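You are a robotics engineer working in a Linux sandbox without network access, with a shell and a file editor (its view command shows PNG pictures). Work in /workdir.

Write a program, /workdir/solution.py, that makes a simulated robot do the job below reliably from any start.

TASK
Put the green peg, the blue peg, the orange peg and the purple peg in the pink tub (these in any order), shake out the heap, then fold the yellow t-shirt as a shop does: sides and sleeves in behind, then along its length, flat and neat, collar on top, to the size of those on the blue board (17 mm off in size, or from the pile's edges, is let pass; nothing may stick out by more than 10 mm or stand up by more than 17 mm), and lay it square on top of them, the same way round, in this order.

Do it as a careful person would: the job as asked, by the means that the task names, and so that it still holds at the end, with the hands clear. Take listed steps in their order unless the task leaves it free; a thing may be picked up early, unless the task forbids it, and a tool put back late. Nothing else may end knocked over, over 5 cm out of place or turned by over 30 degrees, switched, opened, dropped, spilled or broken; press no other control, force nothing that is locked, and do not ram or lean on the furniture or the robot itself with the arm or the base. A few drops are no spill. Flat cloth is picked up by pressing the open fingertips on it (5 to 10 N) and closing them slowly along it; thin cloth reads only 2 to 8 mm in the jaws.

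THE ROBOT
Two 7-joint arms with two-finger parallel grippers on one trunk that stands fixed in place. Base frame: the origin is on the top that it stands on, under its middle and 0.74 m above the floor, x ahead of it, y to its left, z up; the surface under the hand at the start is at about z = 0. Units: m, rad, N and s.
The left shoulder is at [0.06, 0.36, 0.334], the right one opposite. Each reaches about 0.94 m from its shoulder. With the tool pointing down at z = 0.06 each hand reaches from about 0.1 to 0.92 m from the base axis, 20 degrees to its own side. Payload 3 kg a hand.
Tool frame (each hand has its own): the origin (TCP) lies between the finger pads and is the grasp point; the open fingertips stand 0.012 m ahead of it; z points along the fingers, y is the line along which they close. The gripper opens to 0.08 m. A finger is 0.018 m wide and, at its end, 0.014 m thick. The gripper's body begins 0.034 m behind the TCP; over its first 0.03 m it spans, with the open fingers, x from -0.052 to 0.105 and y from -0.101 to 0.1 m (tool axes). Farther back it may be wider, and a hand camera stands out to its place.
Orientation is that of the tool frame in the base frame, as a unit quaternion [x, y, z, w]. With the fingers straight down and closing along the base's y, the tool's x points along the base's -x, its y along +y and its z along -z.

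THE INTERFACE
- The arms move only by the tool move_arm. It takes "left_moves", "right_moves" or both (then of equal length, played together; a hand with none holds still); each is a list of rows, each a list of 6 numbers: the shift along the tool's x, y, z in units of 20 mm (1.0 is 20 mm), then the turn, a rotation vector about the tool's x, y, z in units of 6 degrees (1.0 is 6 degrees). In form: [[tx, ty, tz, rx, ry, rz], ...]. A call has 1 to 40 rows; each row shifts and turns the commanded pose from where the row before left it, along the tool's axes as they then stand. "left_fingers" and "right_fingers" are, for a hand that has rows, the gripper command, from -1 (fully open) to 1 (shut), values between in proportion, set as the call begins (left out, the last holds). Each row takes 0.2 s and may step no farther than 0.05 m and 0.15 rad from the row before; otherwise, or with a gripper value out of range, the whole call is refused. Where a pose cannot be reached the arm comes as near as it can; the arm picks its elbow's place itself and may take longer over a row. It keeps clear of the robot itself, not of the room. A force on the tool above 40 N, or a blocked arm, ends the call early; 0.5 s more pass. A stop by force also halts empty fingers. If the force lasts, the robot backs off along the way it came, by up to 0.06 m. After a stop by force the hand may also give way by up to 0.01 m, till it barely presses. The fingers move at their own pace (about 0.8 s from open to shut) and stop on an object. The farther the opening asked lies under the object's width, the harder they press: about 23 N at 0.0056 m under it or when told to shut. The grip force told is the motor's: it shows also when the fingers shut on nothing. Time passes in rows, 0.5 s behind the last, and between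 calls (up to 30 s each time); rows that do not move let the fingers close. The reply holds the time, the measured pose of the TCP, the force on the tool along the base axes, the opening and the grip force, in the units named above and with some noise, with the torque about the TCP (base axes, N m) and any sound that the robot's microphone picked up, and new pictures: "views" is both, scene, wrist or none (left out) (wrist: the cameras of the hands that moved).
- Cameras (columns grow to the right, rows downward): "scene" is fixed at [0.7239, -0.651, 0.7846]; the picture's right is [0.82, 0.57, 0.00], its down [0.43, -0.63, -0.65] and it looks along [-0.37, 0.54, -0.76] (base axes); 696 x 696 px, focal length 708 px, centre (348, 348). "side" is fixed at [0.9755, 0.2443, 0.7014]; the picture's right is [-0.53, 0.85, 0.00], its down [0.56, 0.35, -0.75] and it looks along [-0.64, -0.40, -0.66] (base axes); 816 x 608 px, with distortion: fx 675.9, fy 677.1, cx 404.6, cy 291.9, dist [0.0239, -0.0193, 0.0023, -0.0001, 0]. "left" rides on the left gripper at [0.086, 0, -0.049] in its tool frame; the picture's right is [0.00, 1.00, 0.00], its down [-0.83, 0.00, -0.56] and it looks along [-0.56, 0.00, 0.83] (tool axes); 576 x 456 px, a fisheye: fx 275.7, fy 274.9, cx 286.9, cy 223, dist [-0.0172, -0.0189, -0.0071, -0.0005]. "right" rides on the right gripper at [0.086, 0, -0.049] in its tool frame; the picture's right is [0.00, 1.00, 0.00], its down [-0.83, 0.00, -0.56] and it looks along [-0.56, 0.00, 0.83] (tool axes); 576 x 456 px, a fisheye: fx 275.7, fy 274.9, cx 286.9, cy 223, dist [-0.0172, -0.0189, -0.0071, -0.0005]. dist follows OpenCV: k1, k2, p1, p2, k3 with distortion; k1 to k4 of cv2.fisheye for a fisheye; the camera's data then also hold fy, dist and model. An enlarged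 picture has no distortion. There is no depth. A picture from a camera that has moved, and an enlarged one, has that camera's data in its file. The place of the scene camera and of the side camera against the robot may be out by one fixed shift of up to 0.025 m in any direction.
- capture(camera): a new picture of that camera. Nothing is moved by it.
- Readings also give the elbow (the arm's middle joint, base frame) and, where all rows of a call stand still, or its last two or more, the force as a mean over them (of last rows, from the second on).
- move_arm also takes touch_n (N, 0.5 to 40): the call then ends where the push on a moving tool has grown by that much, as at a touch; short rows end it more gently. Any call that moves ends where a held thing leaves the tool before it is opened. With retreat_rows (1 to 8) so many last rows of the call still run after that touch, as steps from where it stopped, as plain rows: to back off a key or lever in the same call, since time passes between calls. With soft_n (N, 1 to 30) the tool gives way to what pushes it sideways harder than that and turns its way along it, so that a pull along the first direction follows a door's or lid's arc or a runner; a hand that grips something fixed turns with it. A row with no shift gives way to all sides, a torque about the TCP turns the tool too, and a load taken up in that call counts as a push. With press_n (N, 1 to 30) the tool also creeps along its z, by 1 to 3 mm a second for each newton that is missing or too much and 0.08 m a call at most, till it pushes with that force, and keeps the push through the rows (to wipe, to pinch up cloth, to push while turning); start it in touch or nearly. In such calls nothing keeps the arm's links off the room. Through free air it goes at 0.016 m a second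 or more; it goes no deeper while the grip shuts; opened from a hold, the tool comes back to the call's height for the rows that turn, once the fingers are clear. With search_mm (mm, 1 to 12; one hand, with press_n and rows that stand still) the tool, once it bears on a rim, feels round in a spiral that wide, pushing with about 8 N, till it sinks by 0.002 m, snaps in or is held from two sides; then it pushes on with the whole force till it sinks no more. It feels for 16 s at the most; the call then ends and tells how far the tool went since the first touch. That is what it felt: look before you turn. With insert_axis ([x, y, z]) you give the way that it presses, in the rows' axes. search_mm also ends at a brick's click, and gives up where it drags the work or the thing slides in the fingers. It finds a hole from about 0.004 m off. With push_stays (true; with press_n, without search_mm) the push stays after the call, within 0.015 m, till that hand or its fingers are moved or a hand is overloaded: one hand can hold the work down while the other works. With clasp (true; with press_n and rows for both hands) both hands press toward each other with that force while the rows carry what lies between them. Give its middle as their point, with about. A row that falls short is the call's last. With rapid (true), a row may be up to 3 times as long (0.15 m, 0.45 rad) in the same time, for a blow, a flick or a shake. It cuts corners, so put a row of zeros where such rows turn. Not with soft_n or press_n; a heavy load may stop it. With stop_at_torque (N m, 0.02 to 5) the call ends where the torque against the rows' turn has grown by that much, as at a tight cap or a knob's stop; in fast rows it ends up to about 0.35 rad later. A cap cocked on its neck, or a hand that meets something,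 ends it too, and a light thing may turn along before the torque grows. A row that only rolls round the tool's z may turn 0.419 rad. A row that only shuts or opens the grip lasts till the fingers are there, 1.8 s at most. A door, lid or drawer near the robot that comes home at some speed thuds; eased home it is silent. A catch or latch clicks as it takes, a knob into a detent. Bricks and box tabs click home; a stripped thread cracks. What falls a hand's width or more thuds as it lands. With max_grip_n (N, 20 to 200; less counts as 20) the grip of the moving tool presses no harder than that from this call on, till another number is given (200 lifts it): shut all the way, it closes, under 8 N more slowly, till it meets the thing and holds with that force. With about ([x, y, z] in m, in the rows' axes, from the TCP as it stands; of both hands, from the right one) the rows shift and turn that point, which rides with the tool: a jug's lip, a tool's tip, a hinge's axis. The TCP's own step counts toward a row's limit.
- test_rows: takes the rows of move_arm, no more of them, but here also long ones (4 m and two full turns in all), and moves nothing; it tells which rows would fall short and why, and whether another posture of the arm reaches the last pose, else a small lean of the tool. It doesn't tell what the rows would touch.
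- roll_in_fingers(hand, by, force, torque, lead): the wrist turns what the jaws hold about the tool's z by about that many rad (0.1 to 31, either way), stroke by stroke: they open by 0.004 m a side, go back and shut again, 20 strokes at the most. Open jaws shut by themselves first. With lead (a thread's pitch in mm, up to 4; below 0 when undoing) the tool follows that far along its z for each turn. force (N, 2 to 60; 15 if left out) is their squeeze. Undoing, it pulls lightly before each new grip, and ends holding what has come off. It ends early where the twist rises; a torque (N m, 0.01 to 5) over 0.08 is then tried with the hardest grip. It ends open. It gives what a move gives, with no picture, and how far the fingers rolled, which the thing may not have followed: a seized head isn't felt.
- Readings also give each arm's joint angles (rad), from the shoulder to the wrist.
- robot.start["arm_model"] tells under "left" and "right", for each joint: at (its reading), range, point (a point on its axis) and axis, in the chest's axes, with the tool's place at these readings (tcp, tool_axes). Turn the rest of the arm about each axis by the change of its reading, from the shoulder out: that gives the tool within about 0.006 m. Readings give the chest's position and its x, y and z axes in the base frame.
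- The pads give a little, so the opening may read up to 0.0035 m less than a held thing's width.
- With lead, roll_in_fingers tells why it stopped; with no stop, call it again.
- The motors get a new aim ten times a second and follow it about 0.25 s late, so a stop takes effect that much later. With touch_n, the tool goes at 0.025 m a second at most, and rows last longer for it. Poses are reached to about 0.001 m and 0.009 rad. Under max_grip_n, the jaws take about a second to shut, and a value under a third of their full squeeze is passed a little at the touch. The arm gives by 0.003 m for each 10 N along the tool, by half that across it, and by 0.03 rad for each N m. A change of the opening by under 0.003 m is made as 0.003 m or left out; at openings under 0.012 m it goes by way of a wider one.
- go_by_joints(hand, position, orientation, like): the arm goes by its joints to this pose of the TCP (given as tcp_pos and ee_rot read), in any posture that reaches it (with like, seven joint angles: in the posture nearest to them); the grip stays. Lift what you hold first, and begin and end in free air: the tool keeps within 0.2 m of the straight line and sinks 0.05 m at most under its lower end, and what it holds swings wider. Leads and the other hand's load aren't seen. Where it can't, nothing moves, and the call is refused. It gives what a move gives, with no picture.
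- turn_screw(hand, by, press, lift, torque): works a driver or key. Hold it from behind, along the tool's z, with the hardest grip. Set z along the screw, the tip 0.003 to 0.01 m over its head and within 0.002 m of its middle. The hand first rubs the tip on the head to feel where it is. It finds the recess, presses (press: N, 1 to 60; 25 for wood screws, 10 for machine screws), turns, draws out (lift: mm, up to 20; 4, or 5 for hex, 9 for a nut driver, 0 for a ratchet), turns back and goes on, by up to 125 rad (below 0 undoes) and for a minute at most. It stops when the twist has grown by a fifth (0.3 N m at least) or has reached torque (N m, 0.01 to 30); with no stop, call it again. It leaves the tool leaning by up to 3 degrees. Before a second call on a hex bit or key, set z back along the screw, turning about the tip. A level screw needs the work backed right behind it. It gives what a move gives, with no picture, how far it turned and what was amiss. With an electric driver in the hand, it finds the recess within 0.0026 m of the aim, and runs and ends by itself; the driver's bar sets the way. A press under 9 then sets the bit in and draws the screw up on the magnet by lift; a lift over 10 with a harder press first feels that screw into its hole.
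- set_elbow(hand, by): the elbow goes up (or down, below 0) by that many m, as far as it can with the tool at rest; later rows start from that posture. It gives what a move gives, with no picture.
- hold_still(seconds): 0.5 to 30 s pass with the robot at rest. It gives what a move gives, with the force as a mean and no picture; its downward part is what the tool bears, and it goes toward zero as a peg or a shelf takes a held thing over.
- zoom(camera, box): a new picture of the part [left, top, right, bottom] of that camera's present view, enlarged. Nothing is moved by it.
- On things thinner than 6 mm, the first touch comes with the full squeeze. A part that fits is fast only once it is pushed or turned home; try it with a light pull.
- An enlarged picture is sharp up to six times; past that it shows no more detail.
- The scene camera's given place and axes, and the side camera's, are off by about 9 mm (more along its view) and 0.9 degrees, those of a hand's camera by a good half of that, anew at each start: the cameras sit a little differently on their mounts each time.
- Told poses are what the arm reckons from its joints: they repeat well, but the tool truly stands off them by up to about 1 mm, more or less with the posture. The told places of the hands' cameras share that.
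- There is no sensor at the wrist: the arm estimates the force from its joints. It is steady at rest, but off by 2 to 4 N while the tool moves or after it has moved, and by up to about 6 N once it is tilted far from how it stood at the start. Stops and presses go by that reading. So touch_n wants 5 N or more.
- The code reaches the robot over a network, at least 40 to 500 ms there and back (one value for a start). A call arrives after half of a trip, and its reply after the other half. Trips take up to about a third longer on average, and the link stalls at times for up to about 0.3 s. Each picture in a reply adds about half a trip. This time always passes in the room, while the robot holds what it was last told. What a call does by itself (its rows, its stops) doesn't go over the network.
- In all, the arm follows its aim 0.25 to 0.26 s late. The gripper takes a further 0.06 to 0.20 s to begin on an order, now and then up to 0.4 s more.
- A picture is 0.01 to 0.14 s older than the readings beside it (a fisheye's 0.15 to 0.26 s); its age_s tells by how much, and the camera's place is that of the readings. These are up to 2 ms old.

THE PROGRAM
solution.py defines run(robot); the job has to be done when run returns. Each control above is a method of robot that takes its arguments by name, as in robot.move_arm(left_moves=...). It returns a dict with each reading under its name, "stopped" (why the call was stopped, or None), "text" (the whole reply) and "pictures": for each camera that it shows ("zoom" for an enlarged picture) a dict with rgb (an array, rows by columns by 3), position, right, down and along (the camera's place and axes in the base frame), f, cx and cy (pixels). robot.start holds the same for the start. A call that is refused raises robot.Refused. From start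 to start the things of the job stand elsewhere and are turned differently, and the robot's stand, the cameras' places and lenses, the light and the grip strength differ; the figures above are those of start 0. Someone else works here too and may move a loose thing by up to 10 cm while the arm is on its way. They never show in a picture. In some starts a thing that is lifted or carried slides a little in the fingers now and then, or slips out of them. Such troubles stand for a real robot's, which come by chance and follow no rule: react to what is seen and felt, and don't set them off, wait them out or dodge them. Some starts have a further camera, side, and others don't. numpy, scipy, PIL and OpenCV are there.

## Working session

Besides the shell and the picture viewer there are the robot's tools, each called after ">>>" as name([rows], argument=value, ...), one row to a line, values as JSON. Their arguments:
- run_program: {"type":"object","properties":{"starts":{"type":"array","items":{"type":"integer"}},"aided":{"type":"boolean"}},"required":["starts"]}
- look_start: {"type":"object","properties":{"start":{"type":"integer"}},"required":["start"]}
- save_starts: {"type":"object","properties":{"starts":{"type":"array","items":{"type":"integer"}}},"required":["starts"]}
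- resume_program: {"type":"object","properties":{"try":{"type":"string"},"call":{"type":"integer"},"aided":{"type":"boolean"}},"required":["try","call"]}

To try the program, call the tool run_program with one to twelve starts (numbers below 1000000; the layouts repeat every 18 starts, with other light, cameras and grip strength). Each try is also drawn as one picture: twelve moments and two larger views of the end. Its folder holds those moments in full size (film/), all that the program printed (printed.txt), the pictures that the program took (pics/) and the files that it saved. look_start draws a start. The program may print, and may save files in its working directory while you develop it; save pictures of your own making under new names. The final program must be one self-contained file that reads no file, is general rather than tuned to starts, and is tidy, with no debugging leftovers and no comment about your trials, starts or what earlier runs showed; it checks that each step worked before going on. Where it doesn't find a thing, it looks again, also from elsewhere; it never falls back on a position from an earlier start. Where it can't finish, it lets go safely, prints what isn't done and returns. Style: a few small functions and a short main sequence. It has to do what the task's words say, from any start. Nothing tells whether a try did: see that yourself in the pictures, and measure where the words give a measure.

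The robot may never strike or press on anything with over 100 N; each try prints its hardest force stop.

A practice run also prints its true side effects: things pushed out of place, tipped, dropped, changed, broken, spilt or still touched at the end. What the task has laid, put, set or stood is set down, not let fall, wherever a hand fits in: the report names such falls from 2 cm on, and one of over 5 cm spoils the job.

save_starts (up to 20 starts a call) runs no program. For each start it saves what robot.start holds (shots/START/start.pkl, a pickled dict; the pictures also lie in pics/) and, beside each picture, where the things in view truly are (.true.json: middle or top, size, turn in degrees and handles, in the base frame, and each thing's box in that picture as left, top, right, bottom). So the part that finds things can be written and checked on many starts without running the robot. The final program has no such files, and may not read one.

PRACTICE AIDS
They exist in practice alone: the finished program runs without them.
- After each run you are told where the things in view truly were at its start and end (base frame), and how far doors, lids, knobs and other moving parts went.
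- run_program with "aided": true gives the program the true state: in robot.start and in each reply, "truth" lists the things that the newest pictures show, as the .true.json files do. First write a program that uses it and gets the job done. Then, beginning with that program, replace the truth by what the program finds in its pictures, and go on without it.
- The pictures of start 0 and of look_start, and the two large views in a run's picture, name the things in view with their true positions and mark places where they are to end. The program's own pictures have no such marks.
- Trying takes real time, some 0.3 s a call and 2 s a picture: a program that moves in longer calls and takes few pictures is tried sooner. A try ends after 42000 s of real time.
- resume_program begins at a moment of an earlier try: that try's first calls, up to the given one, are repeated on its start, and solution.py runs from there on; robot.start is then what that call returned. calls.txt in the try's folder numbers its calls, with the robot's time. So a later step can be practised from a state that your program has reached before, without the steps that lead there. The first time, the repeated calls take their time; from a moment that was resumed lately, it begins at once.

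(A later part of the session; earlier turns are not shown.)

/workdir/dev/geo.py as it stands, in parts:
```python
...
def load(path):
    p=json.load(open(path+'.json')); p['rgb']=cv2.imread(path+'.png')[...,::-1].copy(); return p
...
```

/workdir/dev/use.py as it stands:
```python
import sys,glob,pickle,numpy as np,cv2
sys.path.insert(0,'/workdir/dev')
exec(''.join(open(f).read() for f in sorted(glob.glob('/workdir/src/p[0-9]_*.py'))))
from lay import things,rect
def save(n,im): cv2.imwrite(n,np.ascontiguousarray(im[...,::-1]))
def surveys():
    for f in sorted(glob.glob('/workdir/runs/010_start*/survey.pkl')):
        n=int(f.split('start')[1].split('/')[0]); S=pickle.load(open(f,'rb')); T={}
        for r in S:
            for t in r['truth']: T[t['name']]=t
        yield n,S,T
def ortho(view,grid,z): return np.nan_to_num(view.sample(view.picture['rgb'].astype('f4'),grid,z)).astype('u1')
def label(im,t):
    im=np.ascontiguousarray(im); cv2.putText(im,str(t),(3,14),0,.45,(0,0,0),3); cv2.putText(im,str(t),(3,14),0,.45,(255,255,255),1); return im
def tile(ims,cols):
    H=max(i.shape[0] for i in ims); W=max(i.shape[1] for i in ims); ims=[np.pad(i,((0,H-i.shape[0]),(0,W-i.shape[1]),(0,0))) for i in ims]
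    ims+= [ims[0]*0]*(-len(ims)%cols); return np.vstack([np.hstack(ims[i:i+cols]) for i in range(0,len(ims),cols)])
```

```bash
cd /workdir && cat src/p1_core.py
```

```text
"""Put four pegs in a tub, shake out a t-shirt, fold it and lay it on a pile.

A pose is [x, y, z, yaw, pitch, roll] (m, degrees). With no pitch or roll the fingers point down and close along
yaw + 90, and the hand's camera looks toward yaw; a positive pitch raises the camera's side.
"""
import copy
import itertools
import re
from collections import namedtuple
from contextlib import suppress

import cv2
import numpy as np
from scipy import ndimage
from scipy.optimize import least_squares
from scipy.spatial.transform import Rotation

HANDS = ("left", "right")
SHOULDER = {"left": np.array([0.06, 0.36, 0.334]), "right": np.array([0.06, -0.36, 0.334])}
WRIST_MIDDLE = {"left": -47, "right": 45}  # yaw, from the arm's bearing, in the middle of the last joint's range
PARK = {"left": np.array([0.3, 0.66, 0.32, 0, 0, 0]), "right": np.array([0.38, -0.58, 0.32, 15, 0, 0])}
DOWN = Rotation.from_quat([0, 1, 0, 0])
LENS = np.array([0.086, 0, -0.049])
TRAVEL_Z = 0.15
FOLDED = 0.228  # the least distance of a wrist from its shoulder
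# Spheres (x, y, z, radius; tool frame) that enclose a gripper and its wrist.
HAND_SPHERES = np.array([[0, y, -0.066, 0.04] for y in (-0.07, -0.025, 0.025, 0.07)]
                        + [[0, 0, z, 0.055] for z in (-0.13, -0.19, -0.25)]
                        + [[0, y, -0.01, 0.025] for y in (-0.025, 0.025)]
                        + [[0.08, 0, -0.06, 0.035], [-0.028, 0, -0.055, 0.03], [-0.058, 0, -0.13, 0.04]])
# The mast and the arms' bases as upright posts with round tops: x, y, height, radius.
POSTS = np.array([[0, 0, 0.05, 0.055], [0, 0, 0.9, 0.03]]
                 + [[0.06, y, *size] for y in (0.36, -0.36) for size in ((0.1, 0.108), (0.36, 0.075))])
# Points on the underside of a gripper's body, camera and fingers.
UNDERSIDE = np.array([[x, y, -0.034] for x in (-0.022, 0.022) for y in np.linspace(-0.101, 0.101, 11)]
                     + [[x, y, -0.06] for x in (-0.032, 0.032) for y in np.linspace(-0.101, 0.101, 5)]
                     + [[x, y, -0.034] for x in (-0.052, 0.05, 0.08, 0.105) for y in (-0.022, 0.022)]
                     + [[x, y, 0.003] for x in (-0.009, 0.009) for y in (-0.028, 0, 0.028)])


class Trouble(Exception):
    """A step did not go as planned."""


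# ---------------------------------------------------------------- geometry

def heading(degrees):
    return np.stack([np.cos(np.radians(degrees)), np.sin(np.radians(degrees))], -1)


def bearing(vector):
    return np.degrees(np.arctan2(vector[..., 1], vector[..., 0]))


def wrap(degrees):
    return (degrees + 180) % 360 - 180


def near(yaw, other):
    """The same line as yaw, counted nearest to another bearing."""
    return other + wrap(2 * (yaw - other)) / 2


def norm(vectors):
    return np.linalg.norm(vectors, axis=-1)


def unit(vectors):
    return vectors / (norm(vectors)[..., None] + 1e-12)


def pose_at(xy, z, yaw=0.0, pitch=0.0, roll=0.0):
    return np.array([xy[0], xy[1], z, yaw, pitch, roll], float)


def raised(pose, z):
    return pose_at(pose, z, *pose[3:])


def rotation(poses):
    return Rotation.from_euler("ZYX", poses[..., 3:], degrees=True) * DOWN


def on_tool(poses, points):
    """Base coordinates of points that ride with the tool, for each pose."""
    return poses[:, None, :3] + np.einsum("nij,kj->nki", rotation(poses).as_matrix(), points)


def wrist_turn(hand, poses):
    """How far the last joint stands from the middle of its range."""
    return poses[..., 3] - bearing(poses[..., :2] - SHOULDER[hand][:2]) - WRIST_MIDDLE[hand]


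def unwound(hand, pose):
    """The same pose with its yaw counted within the last joint's range."""
    turn = wrist_turn(hand, pose)
    return pose + [0, 0, 0, wrap(turn) - turn, 0, 0]


def arm_joints(hand, poses):
    """With the elbow up: the wrist's centre and the elbow, from the shoulder, and the last joint's turn."""
    frames = rotation(poses).as_matrix()
    axis = frames[..., 2]
    flange = poses[:, :3] - 0.207 * axis - SHOULDER[hand]
    forearm = unit(flange * [1, 1, 0]) - [0, 0, 0.3]
    for _ in range(3):
        offset = unit(forearm - axis * np.sum(forearm * axis, 1, keepdims=True))
        wrist = flange - 0.088 * offset
        along = np.clip((norm(wrist) ** 2 - 0.0476) / (2 * norm(wrist)), -0.32, 0.32)[:, None]
        up = unit([0, 0, 1] - unit(wrist) * unit(wrist)[:, 2:])
        elbow = unit(wrist) * along + up * np.sqrt(0.3266 ** 2 - along ** 2)
        forearm = unit(wrist - elbow) + 0.1 * up
    turn = -bearing(-np.einsum("ni,nij->nj", offset, frames)[:, :2] * [1, -1]) - WRIST_MIDDLE[hand]
    return wrist, elbow, wrist_turn(hand, poses) + wrap(turn - wrist_turn(hand, poses))


def reach_margin(hand, poses):
    """About how many metres the poses lie inside what the arm reaches."""
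    wrist, _, turn = arm_joints(hand, poses)
    return np.min([norm(wrist) - FOLDED, 0.7 - norm(wrist), (155 - abs(turn)) / 500, (78 - abs(poses[:, 4])) / 100], 0)


def arm_spheres(hand, poses):
    """Centres and radii of spheres round the hand and the forearm."""
    wrist, elbow = arm_joints(hand, poses)[:2]
    forearm = SHOULDER[hand] + wrist[:, None] + np.linspace(0, 1, 5)[:, None] * (elbow - wrist)[:, None]
    return (np.concatenate([on_tool(poses, HAND_SPHERES[:, :3]), forearm], 1),
            np.concatenate([HAND_SPHERES[:, 3], [0.075] * 5]))


def arms_apart(paths):
    """The distance between the two arms at each step of their paths."""
    (left, left_radii), (right, right_radii) = (arm_spheres(hand, paths[hand]) for hand in HANDS)
    squares = norm(left)[..., None] ** 2 + norm(right)[:, None] ** 2 - 2 * left @ right.swapaxes(1, 2)
    return (np.sqrt(abs(squares)) - left_radii[:, None] - right_radii).min((1, 2))


def body_margin(poses):
    """The distance of a gripper from the mast and from the arms' bases."""
    centres = on_tool(poses, HAND_SPHERES[:, :3])[:, :, None]
    offsets = centres - np.concatenate([np.broadcast_to(POSTS[:, :2], centres.shape[:2] + (len(POSTS), 2)),
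                                        np.minimum(centres[..., 2:], POSTS[:, 2:3])], -1)
    return (norm(offsets) - POSTS[:, 3] - HAND_SPHERES[:, 3:]).min((1, 2))


def part(ways, first, last=None):
    return {hand: way[first:last] for hand, way in ways.items()}


def interpolate(waypoints, step=0.048, turn=0.145):
    """Rows for each hand from its first waypoint through the others, the hands keeping time."""
    rows = {hand: [] for hand in waypoints}
    for legs in zip(*(zip(way[:-1], way[1:]) for way in waypoints.values())):
        need = max(max(norm(b[:3] - a[:3]) / step, np.radians(np.hypot(*(b - a)[4:]) + abs(b[3] - a[3])) / turn)
                   for a, b in legs)
        for hand, (a, b) in zip(waypoints, legs):
            rows[hand] += list(np.linspace(a, b, max(1, int(np.ceil(need))) + 1)[1:])
    return {hand: np.array(path) for hand, path in rows.items()}


def swing(hand, start, end):
    """Waypoints through free air: up, round the shoulder, and down."""
    a, b = (np.r_[norm(p[:2] - SHOULDER[hand][:2]), bearing(p[:2] - SHOULDER[hand][:2]), max(p[2], TRAVEL_Z), p[3:]]
            for p in (start, end))
    arc = [pose_at(SHOULDER[hand][:2] + p[0] * heading(p[1]), *p[2:]) for p in np.linspace(a, b, 3)]
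    return [start] + arc + [end]


def camera_at(hand, position, yaw, pitch=22):
    """The pose that puts the hand's camera at a position."""
    pose = pose_at(position, position[2], yaw, pitch)
    pose[:3] -= rotation(pose).apply(LENS)
    return unwound(hand, pose)


# ---------------------------------------------------------------- moving

class Arms:
    """The robot's two arms; every move is checked before and after."""

    def __init__(self, robot):
        self.robot, self.state, self.table, self.closed = robot, robot.start, None, set()

    def pose(self, hand):
        angles = (Rotation.from_quat(self.state[hand + "_ee_rot"]) * DOWN.inv()).as_euler("ZYX", degrees=True)
        return unwound(hand, np.r_[self.state[hand + "_tcp_pos"], angles])

    def opening(self, hand):
        return self.state[hand + "_finger_gap"]

    def clear(self, paths):
        """Whether the arms stay apart, or come no closer than at the ends of their paths."""
        count = len(next(iter(paths.values())))
        gaps = arms_apart({hand: np.vstack([self.pose(hand), paths.get(hand, [self.pose(hand)] * count)]) for hand in HANDS})
        return gaps.min() > min(0.013, gaps[0], gaps[-1]) - 0.003

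    def rows(self, paths):
        """Paths of poses as the robot's rows."""
        rows = {}
        for hand, path in paths.items():
            poses = np.vstack([self.pose(hand), path])
            turns = rotation(poses)
            shifts = turns[:-1].inv().apply(np.diff(poses[:, :3], axis=0)) / 0.02
            rows[hand + "_moves"] = np.c_[shifts, (turns[:-1].inv() * turns[1:]).as_rotvec(True) / 6].tolist()
        return rows

    def holds(self, hand):
        return hand in self.closed and self.opening(hand) > 0.0006

    def route(self, waypoints, step=0.048):
        """Rows through waypoints; they rise over things, and bulge where an arm would fold too tightly."""
        paths = interpolate({hand: [self.pose(hand), *way] for hand, way in waypoints.items()}, step)
        for hand, path in paths.items():
            cramp = (FOLDED - norm(arm_joints(hand, path[:-1])[0])).clip(0) if len(path) > 1 else np.zeros(0)
            path[:-1, :2] += 1.2 * cramp[:, None] * unit(path[:-1, :2] - SHOULDER[hand][:2])
            path[:, 2] -= self.table.headroom(path).clip(None, 0) if self.table else 0
        return interpolate({hand: [self.pose(hand), *path] for hand, path in paths.items()}, 0.049, 0.148)

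    def shortfall(self, waypoints):
        """About how far the arms would fall short of waypoints; nothing moves."""
        for step in (0.048, 0.06, 0.08, 0.12, 0.3):
            paths = interpolate({hand: [self.pose(hand), *way] for hand, way in waypoints.items()}, step, 3 * step)
            if all(len(path) <= 40 for path in paths.values()):
                break
        text = self.robot.test_rows(**self.rows(part(paths, 0, 40)))["text"]
        return sum(0.004 * rows.count(",") + float(metres) + 0.1 * float(radians) for rows, metres, radians
                   in re.findall(r"short: row ([\d, ]+).*?by ([\d.]+) m and ([\d.]+) rad", text))

    def raise_elbows(self, hands):
        for hand in hands:
            sag = SHOULDER[hand][2] + arm_joints(hand, self.pose(hand)[None])[1][0, 2] - self.state[hand + "_elbow"][2]
            if sag > 0.035:
                self.state = self.robot.set_elbow(hand=hand, by=float(sag + 0.02))

    def play(self, paths, opening=None, views="none", **options):
        """Run rows of poses, past any that are just out of reach; raise Trouble where the arms don't get there."""
        if opening is not None:
            self.closed = self.closed | set(paths) if opening == 0 else self.closed - set(paths)
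        for _ in range(6):
            count = len(next(iter(paths.values())))
            fingers = {hand + "_fingers": float(np.clip(1 - opening / 0.04, -1, 1)) for hand in paths if opening is not None}
            try:
                self.state = self.robot.move_arm(**self.rows(part(paths, 0, 40)), **fingers, **options,
                                                 views=views if count <= 40 else "none")
            except self.robot.Refused as refusal:
                raise Trouble(f"a move was refused: {refusal}")
            if self.state["stopped"]:
                if "touch_n" in options or opening == 0:
                    return
                raise Trouble(f"a move was stopped: {self.state['stopped']}")
            done = min([int(row) for row in re.findall(r"as far as the arm can: row (\d+)", self.state["text"])] + [count, 40])
            miss = max(norm(self.pose(hand)[:3] - path[done - 1, :3]) for hand, path in paths.items())
            if done == count and miss < 0.012:
                return
            if done == count or miss > 0.03:
                break
            self.raise_elbows(paths)
            paths = interpolate({hand: [self.pose(hand), *path[done:]] for hand, path in paths.items()}, 0.0499, 0.149)
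        raise Trouble("a place is out of reach")

    def follow(self, waypoints, step=0.048, **options):
        self.play(self.route(waypoints, step), **options)

    def shut(self, hands, **options):
        """Shut the fingers and wait for their grip."""
        for _ in range(3):
            self.play({hand: np.tile(self.pose(hand), (3, 1)) for hand in hands}, opening=0, **options)
            if all(self.state[hand + "_grip_force"] > 6 for hand in hands):
                return

    def travel(self, goals, **options):
        """Take empty hands through free air, together or else one after the other."""
        ways = {hand: swing(hand, self.pose(hand), goal) for hand, goal in goals.items()}
        for waits in [None, *ways]:
            timed = {hand: way if waits is None else [way[0]] * 4 + way if hand == waits else way + [way[-1]] * 4
                     for hand, way in ways.items()}
            paths = self.route({hand: way[1:] + [way[-1]] for hand, way in timed.items()})
            if self.clear(paths):
                return self.play(paths, **options)
        if all(goal is PARK[hand] for hand, goal in goals.items()):
            raise Trouble("the arms are in each other's way")
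        self.travel(PARK)
        paths = self.route({hand: swing(hand, self.pose(hand), goal)[1:] + [goal] for hand, goal in goals.items()})
        if not self.clear(paths):
            raise Trouble("the arms are in each other's way")
        self.play(paths, **options)
```

```bash
cd /workdir && cat src/p4_work.py src/p3_things.py
```

```text
# ---------------------------------------------------------------- the workplace

Plan = namedtuple("Plan", "ways lack cost")
SURVEY = [{"left": ((0.36, 0.22, 0.70), 0, 18), "right": ((0.36, -0.30, 0.70), 0, 18)},
          {"left": ((0.42, 0.52, 0.50), 20, 22), "right": ((0.46, 0.00, 0.36), 30, 15)},
          {"left": ((0.46, 0.02, 0.36), -30, 15), "right": ((0.33, -0.46, 0.45), -20, 22)},
          {"left": ((0.62, 0.12, 0.42), -180, 20), "right": ((0.46, -0.50, 0.42), 90, 18)},
          {"left": ((0.44, 0.40, 0.45), -90, 12), "right": ((0.66, -0.16, 0.42), 180, 20)}]


def margins(table, paths):
    """For each step of the hands' paths, how far it is from each thing that limits it."""
    limits = [(arms_apart(paths) - 0.008) / 3] if len(paths) == 2 else []
    for hand, poses in paths.items():
        limits += [reach_margin(hand, poses), body_margin(poses), table.headroom(poses)]
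    return np.stack(limits, -1)


def tilted(table, ways, grasps, spare):
    """Tilt the waypoints as little and as smoothly as lets the arms reach them and keep clear.

    Grasps tells, by waypoint, how firmly its yaw, pitch and roll are held."""
    poses = np.stack(list(ways.values()), 1)
    count, size = len(poses), 3 * len(ways)
    blend = np.array([np.interp(np.arange(0, count - 0.9, 0.5), range(count), row) for row in np.eye(count)]).T
    samples = np.einsum("sn,nhk->shk", blend, poses)
    held = np.tile([0.06, 0.025, 0.025], (count, len(ways)))
    for index, firmness in grasps.items():
        held[index] = np.ravel([np.broadcast_to(value, len(ways)) for value in firmness], "F")
    smooth = np.diff(np.eye(count), axis=0) * 0.004 / (0.015 + norm(np.diff(poses[:, 0, :3], axis=0)))[:, None]
    stiffness = np.vstack([np.diag(held.ravel()), np.kron(smooth, np.eye(size))])

    def lacks(tilts, probes=np.zeros((1, size))):
        probed = np.tile(samples, (len(probes), 1, 1))
        probed[..., 3:] += (blend @ tilts.reshape(count, size) + probes[:, None]).reshape(len(probed), -1, 3)
        return 1000 * (spare - margins(table, dict(zip(ways, probed.swapaxes(0, 1))))).clip(0).reshape(len(probes), len(blend), -1)

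    def slopes(tilts):
        probed = lacks(tilts, 0.2 * np.eye(size + 1, size))
        return np.vstack([np.einsum("vsk,sn->sknv", (probed[:-1] - probed[-1]) / 0.2, blend).reshape(-1, tilts.size), stiffness])

    fit = least_squares(lambda tilts: np.r_[lacks(tilts).ravel(), stiffness @ tilts], np.zeros(count * size), slopes,
                        x_scale=15, ftol=1e-3, max_nfev=60)
    poses[..., 3:] += fit.x.reshape(count, -1, 3)
    return Plan(dict(zip(ways, poses.swapaxes(0, 1))), max(lacks(fit.x).max() / 1000 - spare, 0), fit.cost)


def fitted(table, ways, grasps, spare=0.005):
    """Plans, the best first, for either way round of each hand on waypoints that fix only the line of closing."""
    turned = {}
    for hand, way in ways.items():
        both = [np.array(way), np.array(way) * [1, 1, 1, 1, -1, -1] + [0, 0, 0, 180, 0, 0]]
        both = [way - [0, 0, 0, 360 * np.round(wrist_turn(hand, way).mean() / 360), 0, 0] for way in both]
        turns = [abs(wrist_turn(hand, way)).max() for way in both]
        turned[hand] = [both[i] for i in np.argsort(turns) if turns[i] <= max(175, min(turns))]
    plans = [tilted(table, dict(zip(ways, choice)), grasps, spare) for choice in itertools.product(*turned.values())]
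    return sorted(plans, key=lambda plan: round(plan.cost))


def either_hand(table, way, grasps):
    """Plans for one hand or the other, the one with the most to spare first."""
    return sorted((plan for hand in HANDS for plan in fitted(table, {hand: way}, grasps)), key=lambda plan: (
        round(plan.cost), -min(reach_margin(hand, poses).min() for hand, poses in plan.ways.items())))


class Work:
    """The arms, the cameras, and what is known of the table."""

    def __init__(self, robot):
        self.robot, self.arms, self.eyes, self.pile = robot, Arms(robot), Eyes(), None

    @property
    def table(self):
        return self.arms.table

    def survey(self, stations):
        """Pictures from both hands at each station."""
        views = []
        for station in stations:
            self.arms.travel({hand: camera_at(hand, *place) for hand, place in station.items()}, views="wrist")
            views += [self.eyes.view(self.arms.state, hand) for hand in HANDS]
        return views

    def go(self, goals, **options):
        """Take these hands to their goals, and the other one out of the way."""
        self.arms.travel({**PARK, **goals}, **options)

    def look(self, middle, half=0.3, z=0.5):
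        """An enlarged picture from over a place."""
        stands = [(hand, camera_at(hand, np.r_[middle + 0.03 * heading(yaw), z], yaw))
                  for hand in sorted(HANDS, key=lambda hand: abs(norm(middle - SHOULDER[hand][:2]) - 0.45))
                  for yaw in bearing(middle - SHOULDER[hand][:2]) + np.array([0, -30, 30, -60, 60, -90, 90])]
        hand, pose = max(stands, key=lambda stand: margins(self.table, {
            hand: pose[None] for hand, pose in [*PARK.items(), stand]}).min().clip(None, 0.02))
        self.go({hand: pose}, views="wrist")
        view = self.eyes.view(self.arms.state, hand)
        rim = view.pixels(np.c_[middle + half * heading(np.arange(0, 360, 15)), np.zeros(24)])
        rim = rim[rim[:, 0] > 0]
        box = [*np.floor(rim.min(0)).astype(int).tolist(), *np.ceil(rim.max(0)).astype(int).tolist()]
        return View(self.eyes, hand, self.robot.zoom(camera=hand, box=box)["pictures"]["zoom"], view.tool)

    def let_go(self):
        """Set what the hands hold down on a free place near by, open them, and raise them."""
        arms = self.arms
        held = {hand: arms.pose(hand) for hand in HANDS if arms.holds(hand)}
        with suppress(Trouble):
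            if held and self.table and min(pose[2] for pose in held.values()) > 0.035:
                middle, free = np.mean(list(held.values()), 0), TABLE[self.table.room > 0.7 * self.table.room.max()]
                shift, z = free[np.argmin(norm(free - middle[:2]))] - middle[:2], max(middle[2], TRAVEL_Z)
                over = {hand: pose_at(pose[:2] + shift, z, *pose[3:]) for hand, pose in held.items()}
                arms.follow({hand: [raised(held[hand], z), pose, raised(pose, 0.05)] for hand, pose in over.items()})
                arms.follow({hand: [raised(pose, 0.021)] for hand, pose in over.items()}, touch_n=8)
        for hand in held:
            with suppress(Trouble):
                arms.follow({hand: [arms.pose(hand)] * 3}, opening=0.035)
        for hand in HANDS:
            with suppress(Trouble):
                if arms.pose(hand)[2] < TRAVEL_Z - 0.01:
                    arms.follow({hand: [raised(arms.pose(hand), TRAVEL_Z)]})

    def ready(self, plan, opening):
        """Go to a plan's beginning; gives how far the arms would fall short from there."""
        try:
            self.go({hand: way[0] for hand, way in plan.ways.items()}, opening=opening)
        except Trouble:
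            return 1
        self.arms.raise_elbows(plan.ways)
        return self.arms.shortfall(plan.ways)

    def approach(self, plans, opening):
        """Go to the beginning of the first plan that has room and is in reach, else of the nearest miss; gives its ways."""
        tight, tried = [], []
        for plan in plans:
            if plan.lack > 0.002:
                tight.append(plan)
            elif len(tried) < 4:
                tried.append((self.ready(plan, opening), plan))
                if tried[-1][0] < 0.004:
                    return plan.ways
        for plan in sorted((plan for plan in tight if plan.lack < 0.025), key=lambda plan: plan.lack)[:3]:
            tried.append((self.ready(plan, opening), plan))
            if tried[-1][0] < 0.004:
                return plan.ways
        shortfall, plan = min(tried, key=lambda entry: entry[0], default=(1, None))
        if shortfall > 0.03 or plan is not tried[-1][1] and self.ready(plan, opening) > 0.03:
            raise Trouble("there is no room for the hands")
        return plan.ways


# ---------------------------------------------------------------- the things on the table

def covered(views, grid, z, *colours):
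    """The cells where some view shows one of the colours."""
    return np.any([opened(view.shows(grid, z, *colours) == 1, 1) for view in views], 0)


def agreed(views, grid, heights, *colours):
    """The cells that are seen, and where no view shows anything but these colours at any of the heights."""
    seen = np.array([view.shows(grid, z, *colours) for view in views for z in heights])
    return (seen == 1).any(0) & (seen != 0).all(0)


def inside(grid, middle, size, yaw):
    return (abs((grid - middle) @ heading(np.array([yaw, yaw + 90])).T) < np.asarray(size) / 2).all(-1)


def hull(mask):
    return cv2.fillConvexPoly(np.zeros(mask.shape, "u1"), cv2.convexHull(cv2.findNonZero(mask.astype("u1"))), 1) > 0


class Table:
    """Where cloth may lie, and how high things stand."""

    def __init__(self, views, pile=None):
        seen = np.array([view.shows(TABLE, 0, "table", "yellow") for view in views])
        top = inside(TABLE, *box_round(TABLE[blobs(opened((seen == 1).sum(0) > 0.4 * (seen >= 0).sum(0), 4))[0]]))
        bare = closed(covered(views, TABLE, 0, "table", "yellow") & top, 5)
        tall = opened(~bare & ~covered(views, TABLE, 0.045, "table", "yellow") & top, 6)
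        self.room = (ndimage.distance_transform_edt(bare) - ndimage.distance_transform_edt(~bare)) * 0.003
        self.height = np.zeros(bare.shape)
        if pile:
            tall &= ~inside(TABLE, pile.middle, pile.size + 0.07, pile.yaw)
            self.add(inside(TABLE, pile.middle, pile.size + 0.03, pile.yaw), 0.008)
            self.add(inside(TABLE, pile.middle, pile.size, pile.yaw), pile.top)
        self.add(cv2.dilate(tall.astype("u1"), disc(2)) > 0, 0.062)

    def add(self, mask, top):
        """Enter a thing of some height, with a steep slope round it."""
        if mask.any():
            self.height = np.maximum(self.height, top - 0.009 * ndimage.distance_transform_edt(~mask))

    @staticmethod
    def read(layer, points):
        return ndimage.map_coordinates(layer, np.moveaxis(points[..., :2] - TABLE[0, 0], -1, 0) / 0.003, order=1, mode="nearest")

    def headroom(self, poses):
        """How far a gripper stays over what is under it."""
        points = on_tool(poses, UNDERSIDE)
        return (points[..., 2] - self.read(self.height, points)).min(1)


def find_tub(views, grid=TABLE):
    """The tub's middle and the bearing of a side."""
    for blob in blobs(opened(closed(covered(views, grid, 0.03, "pink"), 2), 4), 500)[:1]:
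        near = grid_about(grid[blob].mean(0), 0.13)
        layers = [view.shows(near, z, "pink") for view in views for z in (0.012, 0.052)]
        outlines = [blobs(opened(closed(layer == 1, 2), 3), 1500)[:1]
                    for layer in layers if not np.isnan(layer[norm(near - near[65, 65]) < 0.08]).any()]
        outlines = [hull(found[0]) for found in outlines if found]
        if outlines:
            body = np.mean(outlines, 0) > 0.8
            if body.any():
                middle, size, yaw = box_round(near[body])
                if 0.085 < size[1] and size[0] < 0.135:
                    return middle, yaw
    return None


class Pile:
    """The folded shirts: middle, size (length, width), top, and the bearing from collar to fold."""

    top = 0.052

    def __init__(self, views, before=None):
        boards = [box_round(TABLE[blob]) for blob in blobs(closed(covered(views, TABLE, 0.008, "board"), 5), 300)]
        boards = [board for board in boards if 0.22 < board[1][0] < 0.32 and 0.18 < board[1][1] < 0.27]
        if not boards and not before:
            raise Trouble("the blue board isn't in sight")
        middle, size, yaw = boards[0] if boards else (before.middle, before.size + 0.025, before.yaw)
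        grid = grid_about(middle, size / 2 + 0.01, yaw)
        views = [view for view in views if not np.isnan(view.shows(grid, 0.04, "table")).any()]
        if not views:
            raise Trouble("the pile isn't in full view")
        view = min(views, key=lambda view: norm(view.mount()[0][:2] - middle))
        shirts = blobs(opened(view.shows(grid, 0.04, "table", "board") == 0, 5))[0]
        spread = grid[shirts] @ heading(np.array([yaw, yaw + 90])).T
        low, high = np.percentile(spread, [0.3, 99.7], 0)
        self.middle, self.size = (low + high) / 2 @ heading(np.array([yaw, yaw + 90])), high - low
        face = view.sample(view.grey, grid_about(self.middle, self.size / 2 * [0.8, 0.6], yaw), 0.048)
        seams = np.nan_to_num(cv2.GaussianBlur(face, (0, 0), 1) - cv2.GaussianBlur(face, (0, 0), 4)) ** 2
        first, last = seams[:len(seams) // 3].mean(), seams[-len(seams) // 3:].mean()
        self.yaw = wrap(near(yaw, before.yaw) if before else yaw if first > last else yaw + 180)
        # The outline leaves out the collar's points and the rounding of the sides.
        self.middle, self.size = self.middle - 0.0055 * heading(self.yaw), self.size + [0.012, 0.008]
```

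```bash
cd /workdir && cat dev/log.py dev/x8.py dev/x7.py dev/mk.sh dev/t_d2.py
```

```text
# ---- dev: logging
import os, sys, time, pickle, traceback
START = int(os.getcwd().split('start')[-1]) if 'start' in os.getcwd() else 0
LOG = open('log.txt', 'w'); T0 = time.time(); DEV = dict(n=0, shots=True)
def log(*a): print(*a, file=LOG, flush=True)
def stack_names(): return '/'.join([f.name for f in traceback.extract_stack() if f.filename == __file__ or 'solution' in f.filename][2:-2][-4:])
def shirt_truth(r):
    for t in r.get('truth') or []:
        if t['name'] == 'yellow t-shirt': return {k: v for k, v in t.items() if k not in ('name', 'box')}
def names_now(): return [f.name for f in traceback.extract_stack()]
class Spy:
    def __init__(s, robot): s.r, s.start, s.Refused = robot, robot.start, robot.Refused
    def __getattr__(s, name):
        def call(**k):
            DEV['n'] += 1; where = stack_names()
            if time.time() - T0 > DEV.get("limit", 7800) or DEV['n'] > 320: raise TimeoutError('watchdog')
            if DEV['shots'] and name == 'move_arm' and k.get('views') == 'none' and ('max_grip_n' in k and ('stack' in names_now() or 'fold_length' in names_now()) or DEV.pop('snap', 0)): k['views'] = 'both'
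            try: r = getattr(s.r, name)(**k)
            except s.Refused as e: log(DEV['n'], name, where, 'REFUSED', e); raise
            line = f"{DEV['n']} {name} {where} t={r.get('time')} real={time.time() - T0:.0f} {r.get('stopped') or ''}"
            for h in HANDS:
                if h + '_moves' in k and name == 'move_arm':
                    e = (Rotation.from_quat(r[h + '_ee_rot']) * DOWN.inv()).as_euler('ZYX', degrees=True).round().astype(int).tolist()
                    line += f" | {h[0]}{len(k.get(h + '_moves', []))} {r[h + '_tcp_pos']} {e} F{r[h + '_force']} g{r[h + '_finger_gap']} {r[h + '_grip_force']} el{np.round(r[h + '_elbow'], 2).tolist()}"
            log(line)
            extra = [l for l in r.get('text', '').split('\n') if l and l.split(':')[0].split('_')[-1] not in ('time', 'pos', 'rot', 'force', 'torque', 'gap', 'joint angles', 'elbow', 'chest position', 'chest axes', 'mean force') and 'joints allow' not in l]
            if extra: log('      ', extra)
            for t in r.get('truth') or []:
                if t['name'].startswith('folded') and t['centre'][2] > 0.03: DEV['pile'] = (t['centre'], t['yaw'])
                if 'centre' in t and 'yellow t' not in t['name']:
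                    was = DEV.setdefault('at', {}).setdefault(t['name'], t['centre'])
                    if norm(np.subtract(was, t['centre'])) > 0.003: log('      MOVED', t['name'], was, t['centre'], t.get('yaw'), t.get('tilt')); DEV['at'][t['name']] = t['centre']
            if r.get('pictures') and shirt_truth(r) and 'peg' not in where and 'survey' not in where:
                DEV['truth'] = shirt_truth(r); log('      SHIRT', DEV['truth'])
            return r
        return call
_look = Work.look
def look_saved(s, middle, *a, **k):
    v = _look(s, middle, *a, **k); t = DEV.get('truth') or {}
    pickle.dump((v.picture, v.hand, v.tool.as_quat(), s.eyes.error, s.eyes.table_colour, middle, t), open(f"look{DEV['n']:03d}.pkl", 'wb'))
    return v
Work.look = look_saved
_app = Work.approach
def plan_logged(s, plans, opening):
    seen = []; t = time.process_time()
    def gen():
        for p in plans: seen.append(p); yield p
    W = _app(s, gen(), opening); p = [p for p in seen if p.ways is W][0]
    log('   PLAN #%d lack %.3f cost %.0f cpu %.1f' % (len(seen), p.lack, p.cost, time.process_time() - t))
    for h in W: log('      ', h, [[*q[:3].round(3).tolist(), *q[3:].round().astype(int).tolist()] for q in W[h]])
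    return W
Work.approach = plan_logged
_next = next_step
def next_step(shirt, site, *a):
    step = _next(shirt, site, *a); log('   NEXT', step.__name__, 'yaw %.1f len %.3f' % (shirt.yaw, np.ptp(shirt.along)), 'middle', shirt.middle.round(3), 'front', shirt.front_up, site); return step
_pile = Pile.__init__
def pile_logged(s, *a):
    _pile(s, *a); log('   PILE', s.middle.round(4), s.size.round(4), round(float(s.yaw), 1), 'TRUE', DEV.get('pile'))
Pile.__init__ = pile_logged
_lay = lay_down
def lay_down(arms, ways, *a, **k):
    names = [f.name for f in traceback.extract_stack()]
    if DEV['shots'] and ('stack' in names or 'fold_length' in names):
        DEV['snap'] = 1; arms.follow(part(ways, 0, 3), step=0.04); ways = part(ways, 3); DEV['snap'] = 1
    return _lay(arms, ways, *a, **k)
_run = run
def run(robot):
    K.update(VARIANTS.get(START, {})); log(K)
    try: (MAIN or _run)(Spy(robot))
    except Exception as e:
        log(traceback.format_exc()); print('STOP', DEV['n'], repr(e), [f.name for f in traceback.extract_tb(e.__traceback__)][2:])
    print('calls', DEV['n'], 'real %.0f' % (time.time() - T0))
MAIN = None; VARIANTS = {}
VARIANTS = {234: dict(), 236: dict(lift=0.165, drag_z=0.13), 238: dict(twist=27, set_z=0.022), 243: dict(lift=0.205, twist=45, first=1),
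            247: dict(lift=0.175), 237: dict(lift=0.15, twist=32, drag_z=0.09)}
def MAIN(robot):
    work = Work(robot); views, left_out = put_pegs_away(work); log('LEFT OUT', left_out)
    K['rounds'] = 8; f = fold_shirt(work, views); print(f); log(f)
    if 'folded and' in ''.join(f) or time.time() - T0 > 6300: return
    pile = work.pile; ax = heading(np.array([pile.yaw, pile.yaw + 90])); z = pile.top + 0.012 + 0.009
    way = [pose_at(pile.middle + np.array([u, v]) @ ax, h, pile.yaw) for u, v in ((0.095, -0.02), (0.06, -0.02)) for h in (0.125, z, z, 0.125)]
    plans = either_hand(work.table, way, {1: (2, 0.3, 2), 5: (2, 0.3, 2)})
    ways = work.approach(plans, 0.07); DEV['snap'] = 1
    work.arms.follow({h: [*w[1:], raised(w[-1], 0.16), raised(w[-1], 0.16)] for h, w in ways.items()}, step=0.03)
VARIANTS = {216: dict(inset_l=0.035), 218: dict(inset_l=0.045), 220: dict(inset_l=0.025), 225: dict(inset_l=0.035, inset_r=0.025),
            229: dict(inset_l=0.04), 228: dict(inset_l=0.055)}
def stack(work, strip, site):
    strip.square_up(0.03, 0.38)
    pile = see_pile(work)
    ways = pinch(work, stack_plans(work.table, strip, pile), K["len_gap"], 0.004)
    for a, b in ((0, 2), (2, 4), (4, 6)):
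        DEV['snap'] = 1; work.arms.follow(part(ways, a, b), step=0.04)
    check_hold(work.arms, HANDS)
    DEV['snap'] = 1; _lay(work.arms, part(ways, 6), 0.02)
    return pile.middle
def MAIN(robot):
    work = Work(robot); views, left_out = put_pegs_away(work); log('LEFT OUT', left_out)
    K['rounds'] = 7
    if fold_shirt(work, views) is None: return
    pile = work.pile
    for turn in (180, 90):
        yaw = pile.yaw + turn; DEV['snap'] = 1
        plans = either_hand(work.table, [pose_at(pile.middle - 0.17 * heading(yaw), 0.13, yaw, -25)] * 2, {})
        plans = [p for p in plans if abs(wrap(next(iter(p.ways.values()))[0][3] - yaw)) < 60 and p.lack < 0.002]
        if plans:
            with suppress(Trouble): work.go({h: w[0] for h, w in plans[0].ways.items()})
    work.go({})
#!/bin/bash
# mk.sh [dev files...] : build solution.py
cd /workdir; cat src/p[0-9]_*.py > solution.py; for f in "$@"; do cat dev/$f.py >> solution.py; done; python3 -m py_compile solution.py && wc -l solution.py
from geo2 import *
from t_d import poly,sym
from looks import load_look
import re,time,use,geo2
for a in sys.argv[1:]:
    if '=' in a: K[a.split('=')[0]]=eval(a.split('=')[1])
REAL={0:'022_start234',2:'022_start236',4:'022_start238',9:'022_start243',13:'022_start247',11:'020_start209',3:'020_start219'}
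def strip_of(n,tab):
    if n in REAL and n!=3:
        run=REAL[n]; txt=open(f'/workdir/runs/{run}/log.txt').read(); call=int(re.findall(r'\n(\d+) zoom',re.split('NEXT (?:stack|fold_length)',txt)[0])[-1])
        v,m,t=load_look(f'/workdir/runs/{run}/look{call:03d}.pkl'); s=Outline(v,m,45); s.square_up(0.03,0.2); return s
    site=choose_site(tab); return poly(sym([(0,.086),(-.42,.09),(-.446,.055)]),site.hem,site.yaw)
def tau(q,y,q0,y0,side):
    f=lambda q,y:Rotation.from_euler('z',-y,degrees=True)*rotation(q); r=(f(q,y)*f(q0,y0).inv()).as_quat(canonical=True); return -side*np.degrees(2*np.arctan2(r[0],r[3]))
def rel(q,y,side):
    d=wrap(q[3]-y+90*side); c=1 if abs(d)<90 else -1; return (d if c>0 else wrap(d+180)),-c*q[4],-c*side*q[5],'o' if c>0 else 'i'
if __name__=='__main__':
  for n in [int(a) for a in sys.argv[1:] if a.isdigit()] or LAYOUTS:
    if n==5: continue
    pile,tab=layout(n); strip=strip_of(n,tab); t=time.time(); P=stack_plans(tab,strip,pile); p=([p for p in P if p.lack<0.002] or [min(P,key=lambda p:p.lack)])[0]; L,R=p.ways['left'],p.ways['right']
    I=interpolate(p.ways); M=margins(tab,I); k=np.unravel_index(M.argmin(),M.shape)
    print('%2d'%n,'lack %.3f cost %4.0f t%3.0f'%(p.lack,p.cost,time.time()-t),['apart','Lreach','Lbody','Lhead','Rreach','Rbody','Rhead'][k[1]].ljust(6),'%d/%d'%(k[0],len(M)),
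      'L'+rel(L[1],strip.yaw,1)[3],'p0 %d mid %d'%(rel(L[1],strip.yaw,1)[1],rel(L[4],strip.yaw,1)[1]),' '.join('%d(%d/%d/%d)'%(tau(q,pile.yaw,L[1],strip.yaw,1),*rel(q,pile.yaw,1)[:3]) for q in L[9:15]),
      ' R'+rel(R[4],strip.yaw,-1)[3],'%d'%rel(R[4],strip.yaw,-1)[1],' '.join('%d/%d'%(tau(q,pile.yaw,R[4],strip.yaw,-1),rel(q,pile.yaw,-1)[2]) for q in R[[10,12,14]]),flush=True)
```

```bash
cd /workdir && cat dev/t_end.py dev/sl.sh dev/ed.py; for r in 234 236 243; do grep -n "SHIRT" runs/022_start$r/log.txt | tail -8 | cut -c1-420; echo; done; python3 -c "
import pickle,glob
s=pickle.load(open(glob.glob('shots/*/start.pkl')[0],'rb')); print(s.keys())"
```

```text
from use import *
import re
for run in sys.argv[1:]:
    L=re.split('NEXT (?:fold_length|stack)',open(f'/workdir/runs/{run}/log.txt').read())
    if len(L)<2: print(run,'no stack'); continue
    m=list(re.finditer(r'PILE \[(.*?)\] \[(.*?)\] (\S+) TRUE (.*)',''.join(L)))[-1]; L=''.join(L[1:]); c,y=eval(m.group(4)); y-=90; ax=heading(np.array([y,y+90]))
    print(run,'pile',c,y,'seen',m.group(1),m.group(2),m.group(3)); prev=None
    for line in L.split('\n'):
        if 'nip/shut' in line: print('    nip',re.findall(r'\] (\[[^\]]*\]) F(\[[^\]]*\]) g(\S+)',line))
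        if 'MOVED' in line or 'stopped' in line: print(line[:200])
        if 'SHIRT' in line and line!=prev:
            prev=line; t=eval(line.split('SHIRT')[1]); f=lambda p:'(%4d,%4d,%3d)'%(*(1000*ax@(np.array(p[:2])-c[:2])),1000*p[2])
            C=np.array(t['corners'])[:,:2]; S=(C-c[:2])@ax.T
            print('   top %.3f'%t['top_z'],'u[%4d %4d] v[%4d %4d]'%(*(1000*np.r_[S[:,0].min(),S[:,0].max(),S[:,1].min(),S[:,1].max()]),),'size',np.round([norm(C[0]-C[1]),norm(C[1]-C[2])],3),'hem',f(t['own_corners'][0]),f(t['own_corners'][1]),'cuff',f(t['own_corners'][2]),f(t['own_corners'][3]),'neck',f(t['neck']))
#!/bin/bash
# sl.sh run [from-pattern] : compact log
f=/workdir/runs/$1/log.txt; l=$(grep -n "${2:-.}" $f | head -1 | cut -d: -f1)
tail -n +$l $f | grep -v "it has an f\|every row\| zoom " | sed 's/ el\[[^]]*\]//g; s/move_arm //; s/, 0\./,./g; s/\[0\./[./g; s/, -0\./,-./g; s/ real=[0-9]*//; s/\/play//; s/, /,/g' | awk '!(/SHIRT/ && $0==prev){print} /SHIRT/{prev=$0}'
import os; os.chdir('/workdir')
def sub(f,a,b,c=1):
    s=open(f).read(); assert a in s,(f,a); open(f,'w').write(s.replace(a,b,c))
def between(f,a,b,new):
    s=open(f).read(); i=s.index(a); j=s.index(b,i) if b else len(s); open(f,'w').write(s[:i]+new+s[j:])
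P1,P2,P3,P4,P5,P6='src/p1_core.py','src/p2_eyes.py','src/p3_things.py','src/p4_work.py','src/p5_pegs.py','src/p6_cloth.py'
def rep(f,a,b):
    s=open(f).read(); assert s.count(a)==1,(a,s.count(a)); open(f,'w').write(s.replace(a,b))
def span(f,a,b,new):
    s=open(f).read(); i=s.index(a); j=s.index(b,i) if b else len(s); open(f,'w').write(s[:i]+new+s[j:])
180:      SHIRT {'centre': [0.507, 0.066, 0.015], 'corners': [[0.63, 0.064, 0.017], [0.517, 0.19, 0.034], [0.365, 0.057, 0.01], [0.496, -0.082, 0.008]], 'top_z': 0.039, 'own_corners': [[0.478, -0.013, 0.003], [0.416, 0.039, 0.003], [0.495, 0.032, 0.021], [0.471, 0.06, 0.022]], 'lies_open': 0.28, 'neck': [0.43, -0.027, 0.002]}
183:      SHIRT {'centre': [0.507, 0.066, 0.015], 'corners': [[0.63, 0.064, 0.017], [0.517, 0.19, 0.034], [0.365, 0.057, 0.01], [0.496, -0.082, 0.008]], 'top_z': 0.039, 'own_corners': [[0.478, -0.013, 0.003], [0.416, 0.039, 0.003], [0.495, 0.032, 0.021], [0.471, 0.06, 0.022]], 'lies_open': 0.28, 'neck': [0.43, -0.027, 0.002]}
193:      SHIRT {'centre': [0.506, 0.068, 0.014], 'corners': [[0.529, 0.188, 0.003], [0.37, 0.053, 0.01], [0.495, -0.08, 0.008], [0.629, 0.067, 0.011]], 'top_z': 0.036, 'own_corners': [[0.477, -0.012, 0.003], [0.418, 0.041, 0.001], [0.494, 0.033, 0.021], [0.47, 0.061, 0.021]], 'lies_open': 0.28, 'neck': [0.428, -0.023, 0.002]}
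203:      SHIRT {'centre': [0.367, 0.179, 0.038], 'corners': [[0.38, 0.303, 0.08], [0.221, 0.178, 0.092], [0.347, 0.049, 0.003], [0.488, 0.193, 0.019]], 'top_z': 0.097, 'own_corners': [[0.352, 0.092, 0.006], [0.308, 0.133, 0.02], [0.346, 0.134, 0.02], [0.33, 0.166, 0.049]], 'lies_open': 0.26, 'neck': [0.269, 0.117, 0.04]}
207:      SHIRT {'centre': [0.305, 0.263, 0.056], 'corners': [[0.293, 0.391, 0.061], [0.139, 0.269, 0.071], [0.262, 0.134, 0.035], [0.42, 0.179, 0.011]], 'top_z': 0.085, 'own_corners': [[0.364, 0.178, 0.008], [0.308, 0.194, 0.045], [0.274, 0.21, 0.055], [0.251, 0.251, 0.064]], 'lies_open': 0.32, 'neck': [0.187, 0.195, 0.051]}
212:      SHIRT {'centre': [0.306, 0.263, 0.054], 'corners': [[0.29, 0.389, 0.053], [0.131, 0.261, 0.06], [0.263, 0.134, 0.034], [0.426, 0.225, 0.01]], 'top_z': 0.084, 'own_corners': [[0.365, 0.178, 0.007], [0.308, 0.195, 0.044], [0.274, 0.21, 0.055], [0.252, 0.251, 0.064]], 'lies_open': 0.34, 'neck': [0.189, 0.191, 0.051]}
215:      SHIRT {'centre': [0.306, 0.263, 0.054], 'corners': [[0.29, 0.389, 0.053], [0.131, 0.261, 0.06], [0.263, 0.134, 0.034], [0.426, 0.225, 0.01]], 'top_z': 0.084, 'own_corners': [[0.365, 0.178, 0.007], [0.308, 0.195, 0.044], [0.274, 0.21, 0.055], [0.252, 0.251, 0.064]], 'lies_open': 0.34, 'neck': [0.189, 0.191, 0.051]}
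225:      SHIRT {'centre': [0.307, 0.264, 0.053], 'corners': [[0.291, 0.39, 0.05], [0.132, 0.261, 0.06], [0.264, 0.134, 0.034], [0.427, 0.225, 0.01]], 'top_z': 0.081, 'own_corners': [[0.365, 0.179, 0.006], [0.308, 0.195, 0.043], [0.275, 0.211, 0.055], [0.253, 0.251, 0.064]], 'lies_open': 0.34, 'neck': [0.19, 0.191, 0.051]}

184:      SHIRT {'centre': [0.502, 0.008, 0.017], 'corners': [[0.529, 0.129, 0.022], [0.365, -0.002, 0.016], [0.471, -0.134, 0.009], [0.627, -0.006, 0.025]], 'top_z': 0.043, 'own_corners': [[0.493, -0.035, 0.001], [0.417, 0.008, 0.002], [0.483, -0.008, 0.019], [0.505, -0.019, 0.021]], 'lies_open': 0.27, 'neck': [0.421, -0.075, 0.002]}
187:      SHIRT {'centre': [0.502, 0.008, 0.017], 'corners': [[0.529, 0.129, 0.022], [0.365, -0.002, 0.016], [0.471, -0.134, 0.009], [0.627, -0.006, 0.025]], 'top_z': 0.043, 'own_corners': [[0.493, -0.035, 0.001], [0.417, 0.008, 0.002], [0.483, -0.008, 0.019], [0.505, -0.019, 0.021]], 'lies_open': 0.27, 'neck': [0.421, -0.075, 0.002]}
199:      SHIRT {'centre': [0.502, 0.009, 0.015], 'corners': [[0.537, 0.123, 0.001], [0.375, 0.013, 0.004], [0.47, -0.131, 0.01], [0.627, -0.006, 0.026]], 'top_z': 0.041, 'own_corners': [[0.493, -0.034, 0.001], [0.416, 0.006, 0.002], [0.484, -0.007, 0.018], [0.506, -0.018, 0.021]], 'lies_open': 0.27, 'neck': [0.419, -0.074, 0.002]}
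206:      SHIRT {'centre': [0.33, 0.126, 0.048], 'corners': [[0.454, 0.15, 0.017], [0.342, 0.228, 0.1], [0.183, 0.121, 0.11], [0.299, 0.007, 0.001]], 'top_z': 0.13, 'own_corners': [[0.352, 0.084, 0.001], [0.289, 0.089, 0.002], [0.309, 0.09, 0.025], [0.336, 0.092, 0.025]], 'lies_open': 0.24, 'neck': [0.23, 0.068, 0.048]}
209:      SHIRT {'centre': [0.28, 0.209, 0.058], 'corners': [[0.273, 0.333, 0.058], [0.113, 0.229, 0.069], [0.188, 0.094, 0.041], [0.385, 0.123, 0.02]], 'top_z': 0.089, 'own_corners': [[0.321, 0.121, 0.008], [0.283, 0.147, 0.038], [0.25, 0.161, 0.052], [0.292, 0.164, 0.067]], 'lies_open': 0.32, 'neck': [0.166, 0.143, 0.052]}
212:      SHIRT {'centre': [0.282, 0.207, 0.056], 'corners': [[0.27, 0.336, 0.056], [0.113, 0.222, 0.065], [0.242, 0.081, 0.022], [0.406, 0.231, 0.043]], 'top_z': 0.088, 'own_corners': [[0.321, 0.119, 0.006], [0.282, 0.147, 0.036], [0.25, 0.16, 0.052], [0.294, 0.162, 0.065]], 'lies_open': 0.32, 'neck': [0.17, 0.138, 0.051]}
215:      SHIRT {'centre': [0.282, 0.207, 0.056], 'corners': [[0.27, 0.336, 0.056], [0.113, 0.222, 0.065], [0.242, 0.081, 0.022], [0.406, 0.231, 0.043]], 'top_z': 0.088, 'own_corners': [[0.321, 0.119, 0.006], [0.282, 0.147, 0.036], [0.25, 0.16, 0.052], [0.294, 0.162, 0.065]], 'lies_open': 0.32, 'neck': [0.17, 0.138, 0.051]}
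223:      SHIRT {'centre': [0.283, 0.207, 0.054], 'corners': [[0.271, 0.335, 0.054], [0.115, 0.22, 0.067], [0.244, 0.081, 0.021], [0.407, 0.231, 0.033]], 'top_z': 0.084, 'own_corners': [[0.321, 0.119, 0.005], [0.282, 0.146, 0.034], [0.25, 0.159, 0.052], [0.296, 0.162, 0.062]], 'lies_open': 0.32, 'neck': [0.172, 0.136, 0.051]}

190:      SHIRT {'centre': [0.483, 0.059, 0.018], 'corners': [[0.602, 0.072, 0.021], [0.478, 0.18, 0.02], [0.346, 0.035, 0.001], [0.478, -0.087, 0.009]], 'top_z': 0.042, 'own_corners': [[0.462, 0.001, 0.002], [0.417, 0.022, 0.004], [0.481, 0.032, 0.019], [0.459, 0.021, 0.023]], 'lies_open': 0.27, 'neck': [0.409, -0.033, 0.002]}
202:      SHIRT {'centre': [0.482, 0.059, 0.015], 'corners': [[0.601, 0.074, 0.023], [0.473, 0.174, 0.008], [0.345, 0.038, 0.006], [0.471, -0.086, 0.01]], 'top_z': 0.04, 'own_corners': [[0.46, 0.002, 0.002], [0.416, 0.021, 0.003], [0.48, 0.032, 0.018], [0.458, 0.022, 0.021]], 'lies_open': 0.26, 'neck': [0.402, -0.027, 0.002]}
204:      SHIRT {'centre': [0.481, 0.058, 0.015], 'corners': [[0.6, 0.073, 0.025], [0.473, 0.174, 0.007], [0.345, 0.036, 0.006], [0.469, -0.085, 0.01]], 'top_z': 0.04, 'own_corners': [[0.46, 0.002, 0.001], [0.416, 0.021, 0.004], [0.479, 0.032, 0.018], [0.458, 0.022, 0.021]], 'lies_open': 0.25, 'neck': [0.4, -0.026, 0.002]}
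206:      SHIRT {'centre': [0.364, 0.197, 0.043], 'corners': [[0.476, 0.208, 0.039], [0.368, 0.307, 0.092], [0.229, 0.185, 0.079], [0.35, 0.069, 0.005]], 'top_z': 0.106, 'own_corners': [[0.349, 0.132, 0.002], [0.314, 0.143, 0.024], [0.359, 0.163, 0.02], [0.339, 0.158, 0.036]], 'lies_open': 0.23, 'neck': [0.274, 0.138, 0.04]}
209:      SHIRT {'centre': [0.284, 0.272, 0.068], 'corners': [[0.279, 0.386, 0.082], [0.133, 0.276, 0.071], [0.246, 0.154, 0.043], [0.393, 0.286, 0.068]], 'top_z': 0.102, 'own_corners': [[0.307, 0.189, 0.028], [0.305, 0.207, 0.043], [0.272, 0.221, 0.064], [0.25, 0.238, 0.057]], 'lies_open': 0.26, 'neck': [0.18, 0.216, 0.051]}
212:      SHIRT {'centre': [0.286, 0.272, 0.067], 'corners': [[0.272, 0.393, 0.069], [0.133, 0.272, 0.054], [0.26, 0.15, 0.041], [0.395, 0.285, 0.063]], 'top_z': 0.1, 'own_corners': [[0.307, 0.189, 0.028], [0.305, 0.207, 0.043], [0.274, 0.221, 0.064], [0.253, 0.238, 0.057]], 'lies_open': 0.27, 'neck': [0.184, 0.212, 0.051]}
215:      SHIRT {'centre': [0.286, 0.272, 0.067], 'corners': [[0.272, 0.393, 0.069], [0.133, 0.272, 0.054], [0.26, 0.15, 0.041], [0.395, 0.285, 0.063]], 'top_z': 0.1, 'own_corners': [[0.307, 0.189, 0.028], [0.305, 0.207, 0.043], [0.274, 0.221, 0.064], [0.253, 0.238, 0.057]], 'lies_open': 0.27, 'neck': [0.184, 0.212, 0.051]}
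223:      SHIRT {'centre': [0.289, 0.273, 0.065], 'corners': [[0.27, 0.396, 0.075], [0.136, 0.267, 0.055], [0.269, 0.148, 0.045], [0.396, 0.289, 0.045]], 'top_z': 0.094, 'own_corners': [[0.305, 0.189, 0.029], [0.305, 0.207, 0.043], [0.276, 0.222, 0.064], [0.256, 0.238, 0.056]], 'lies_open': 0.28, 'neck': [0.191, 0.21, 0.051]}

dict_keys(['stopped', 'text', 'time', 'left_tcp_pos', 'left_ee_rot', 'left_force', 'left_torque', 'left_finger_gap', 'left_grip_force', 'left_joint angles', 'left_elbow', 'right_tcp_pos', 'right_ee_rot', 'right_force', 'right_torque', 'right_finger_gap', 'right_grip_force', 'right_joint angles', 'right_elbow', 'chest position', 'chest axes', 'pictures', 'arm_model'])
```

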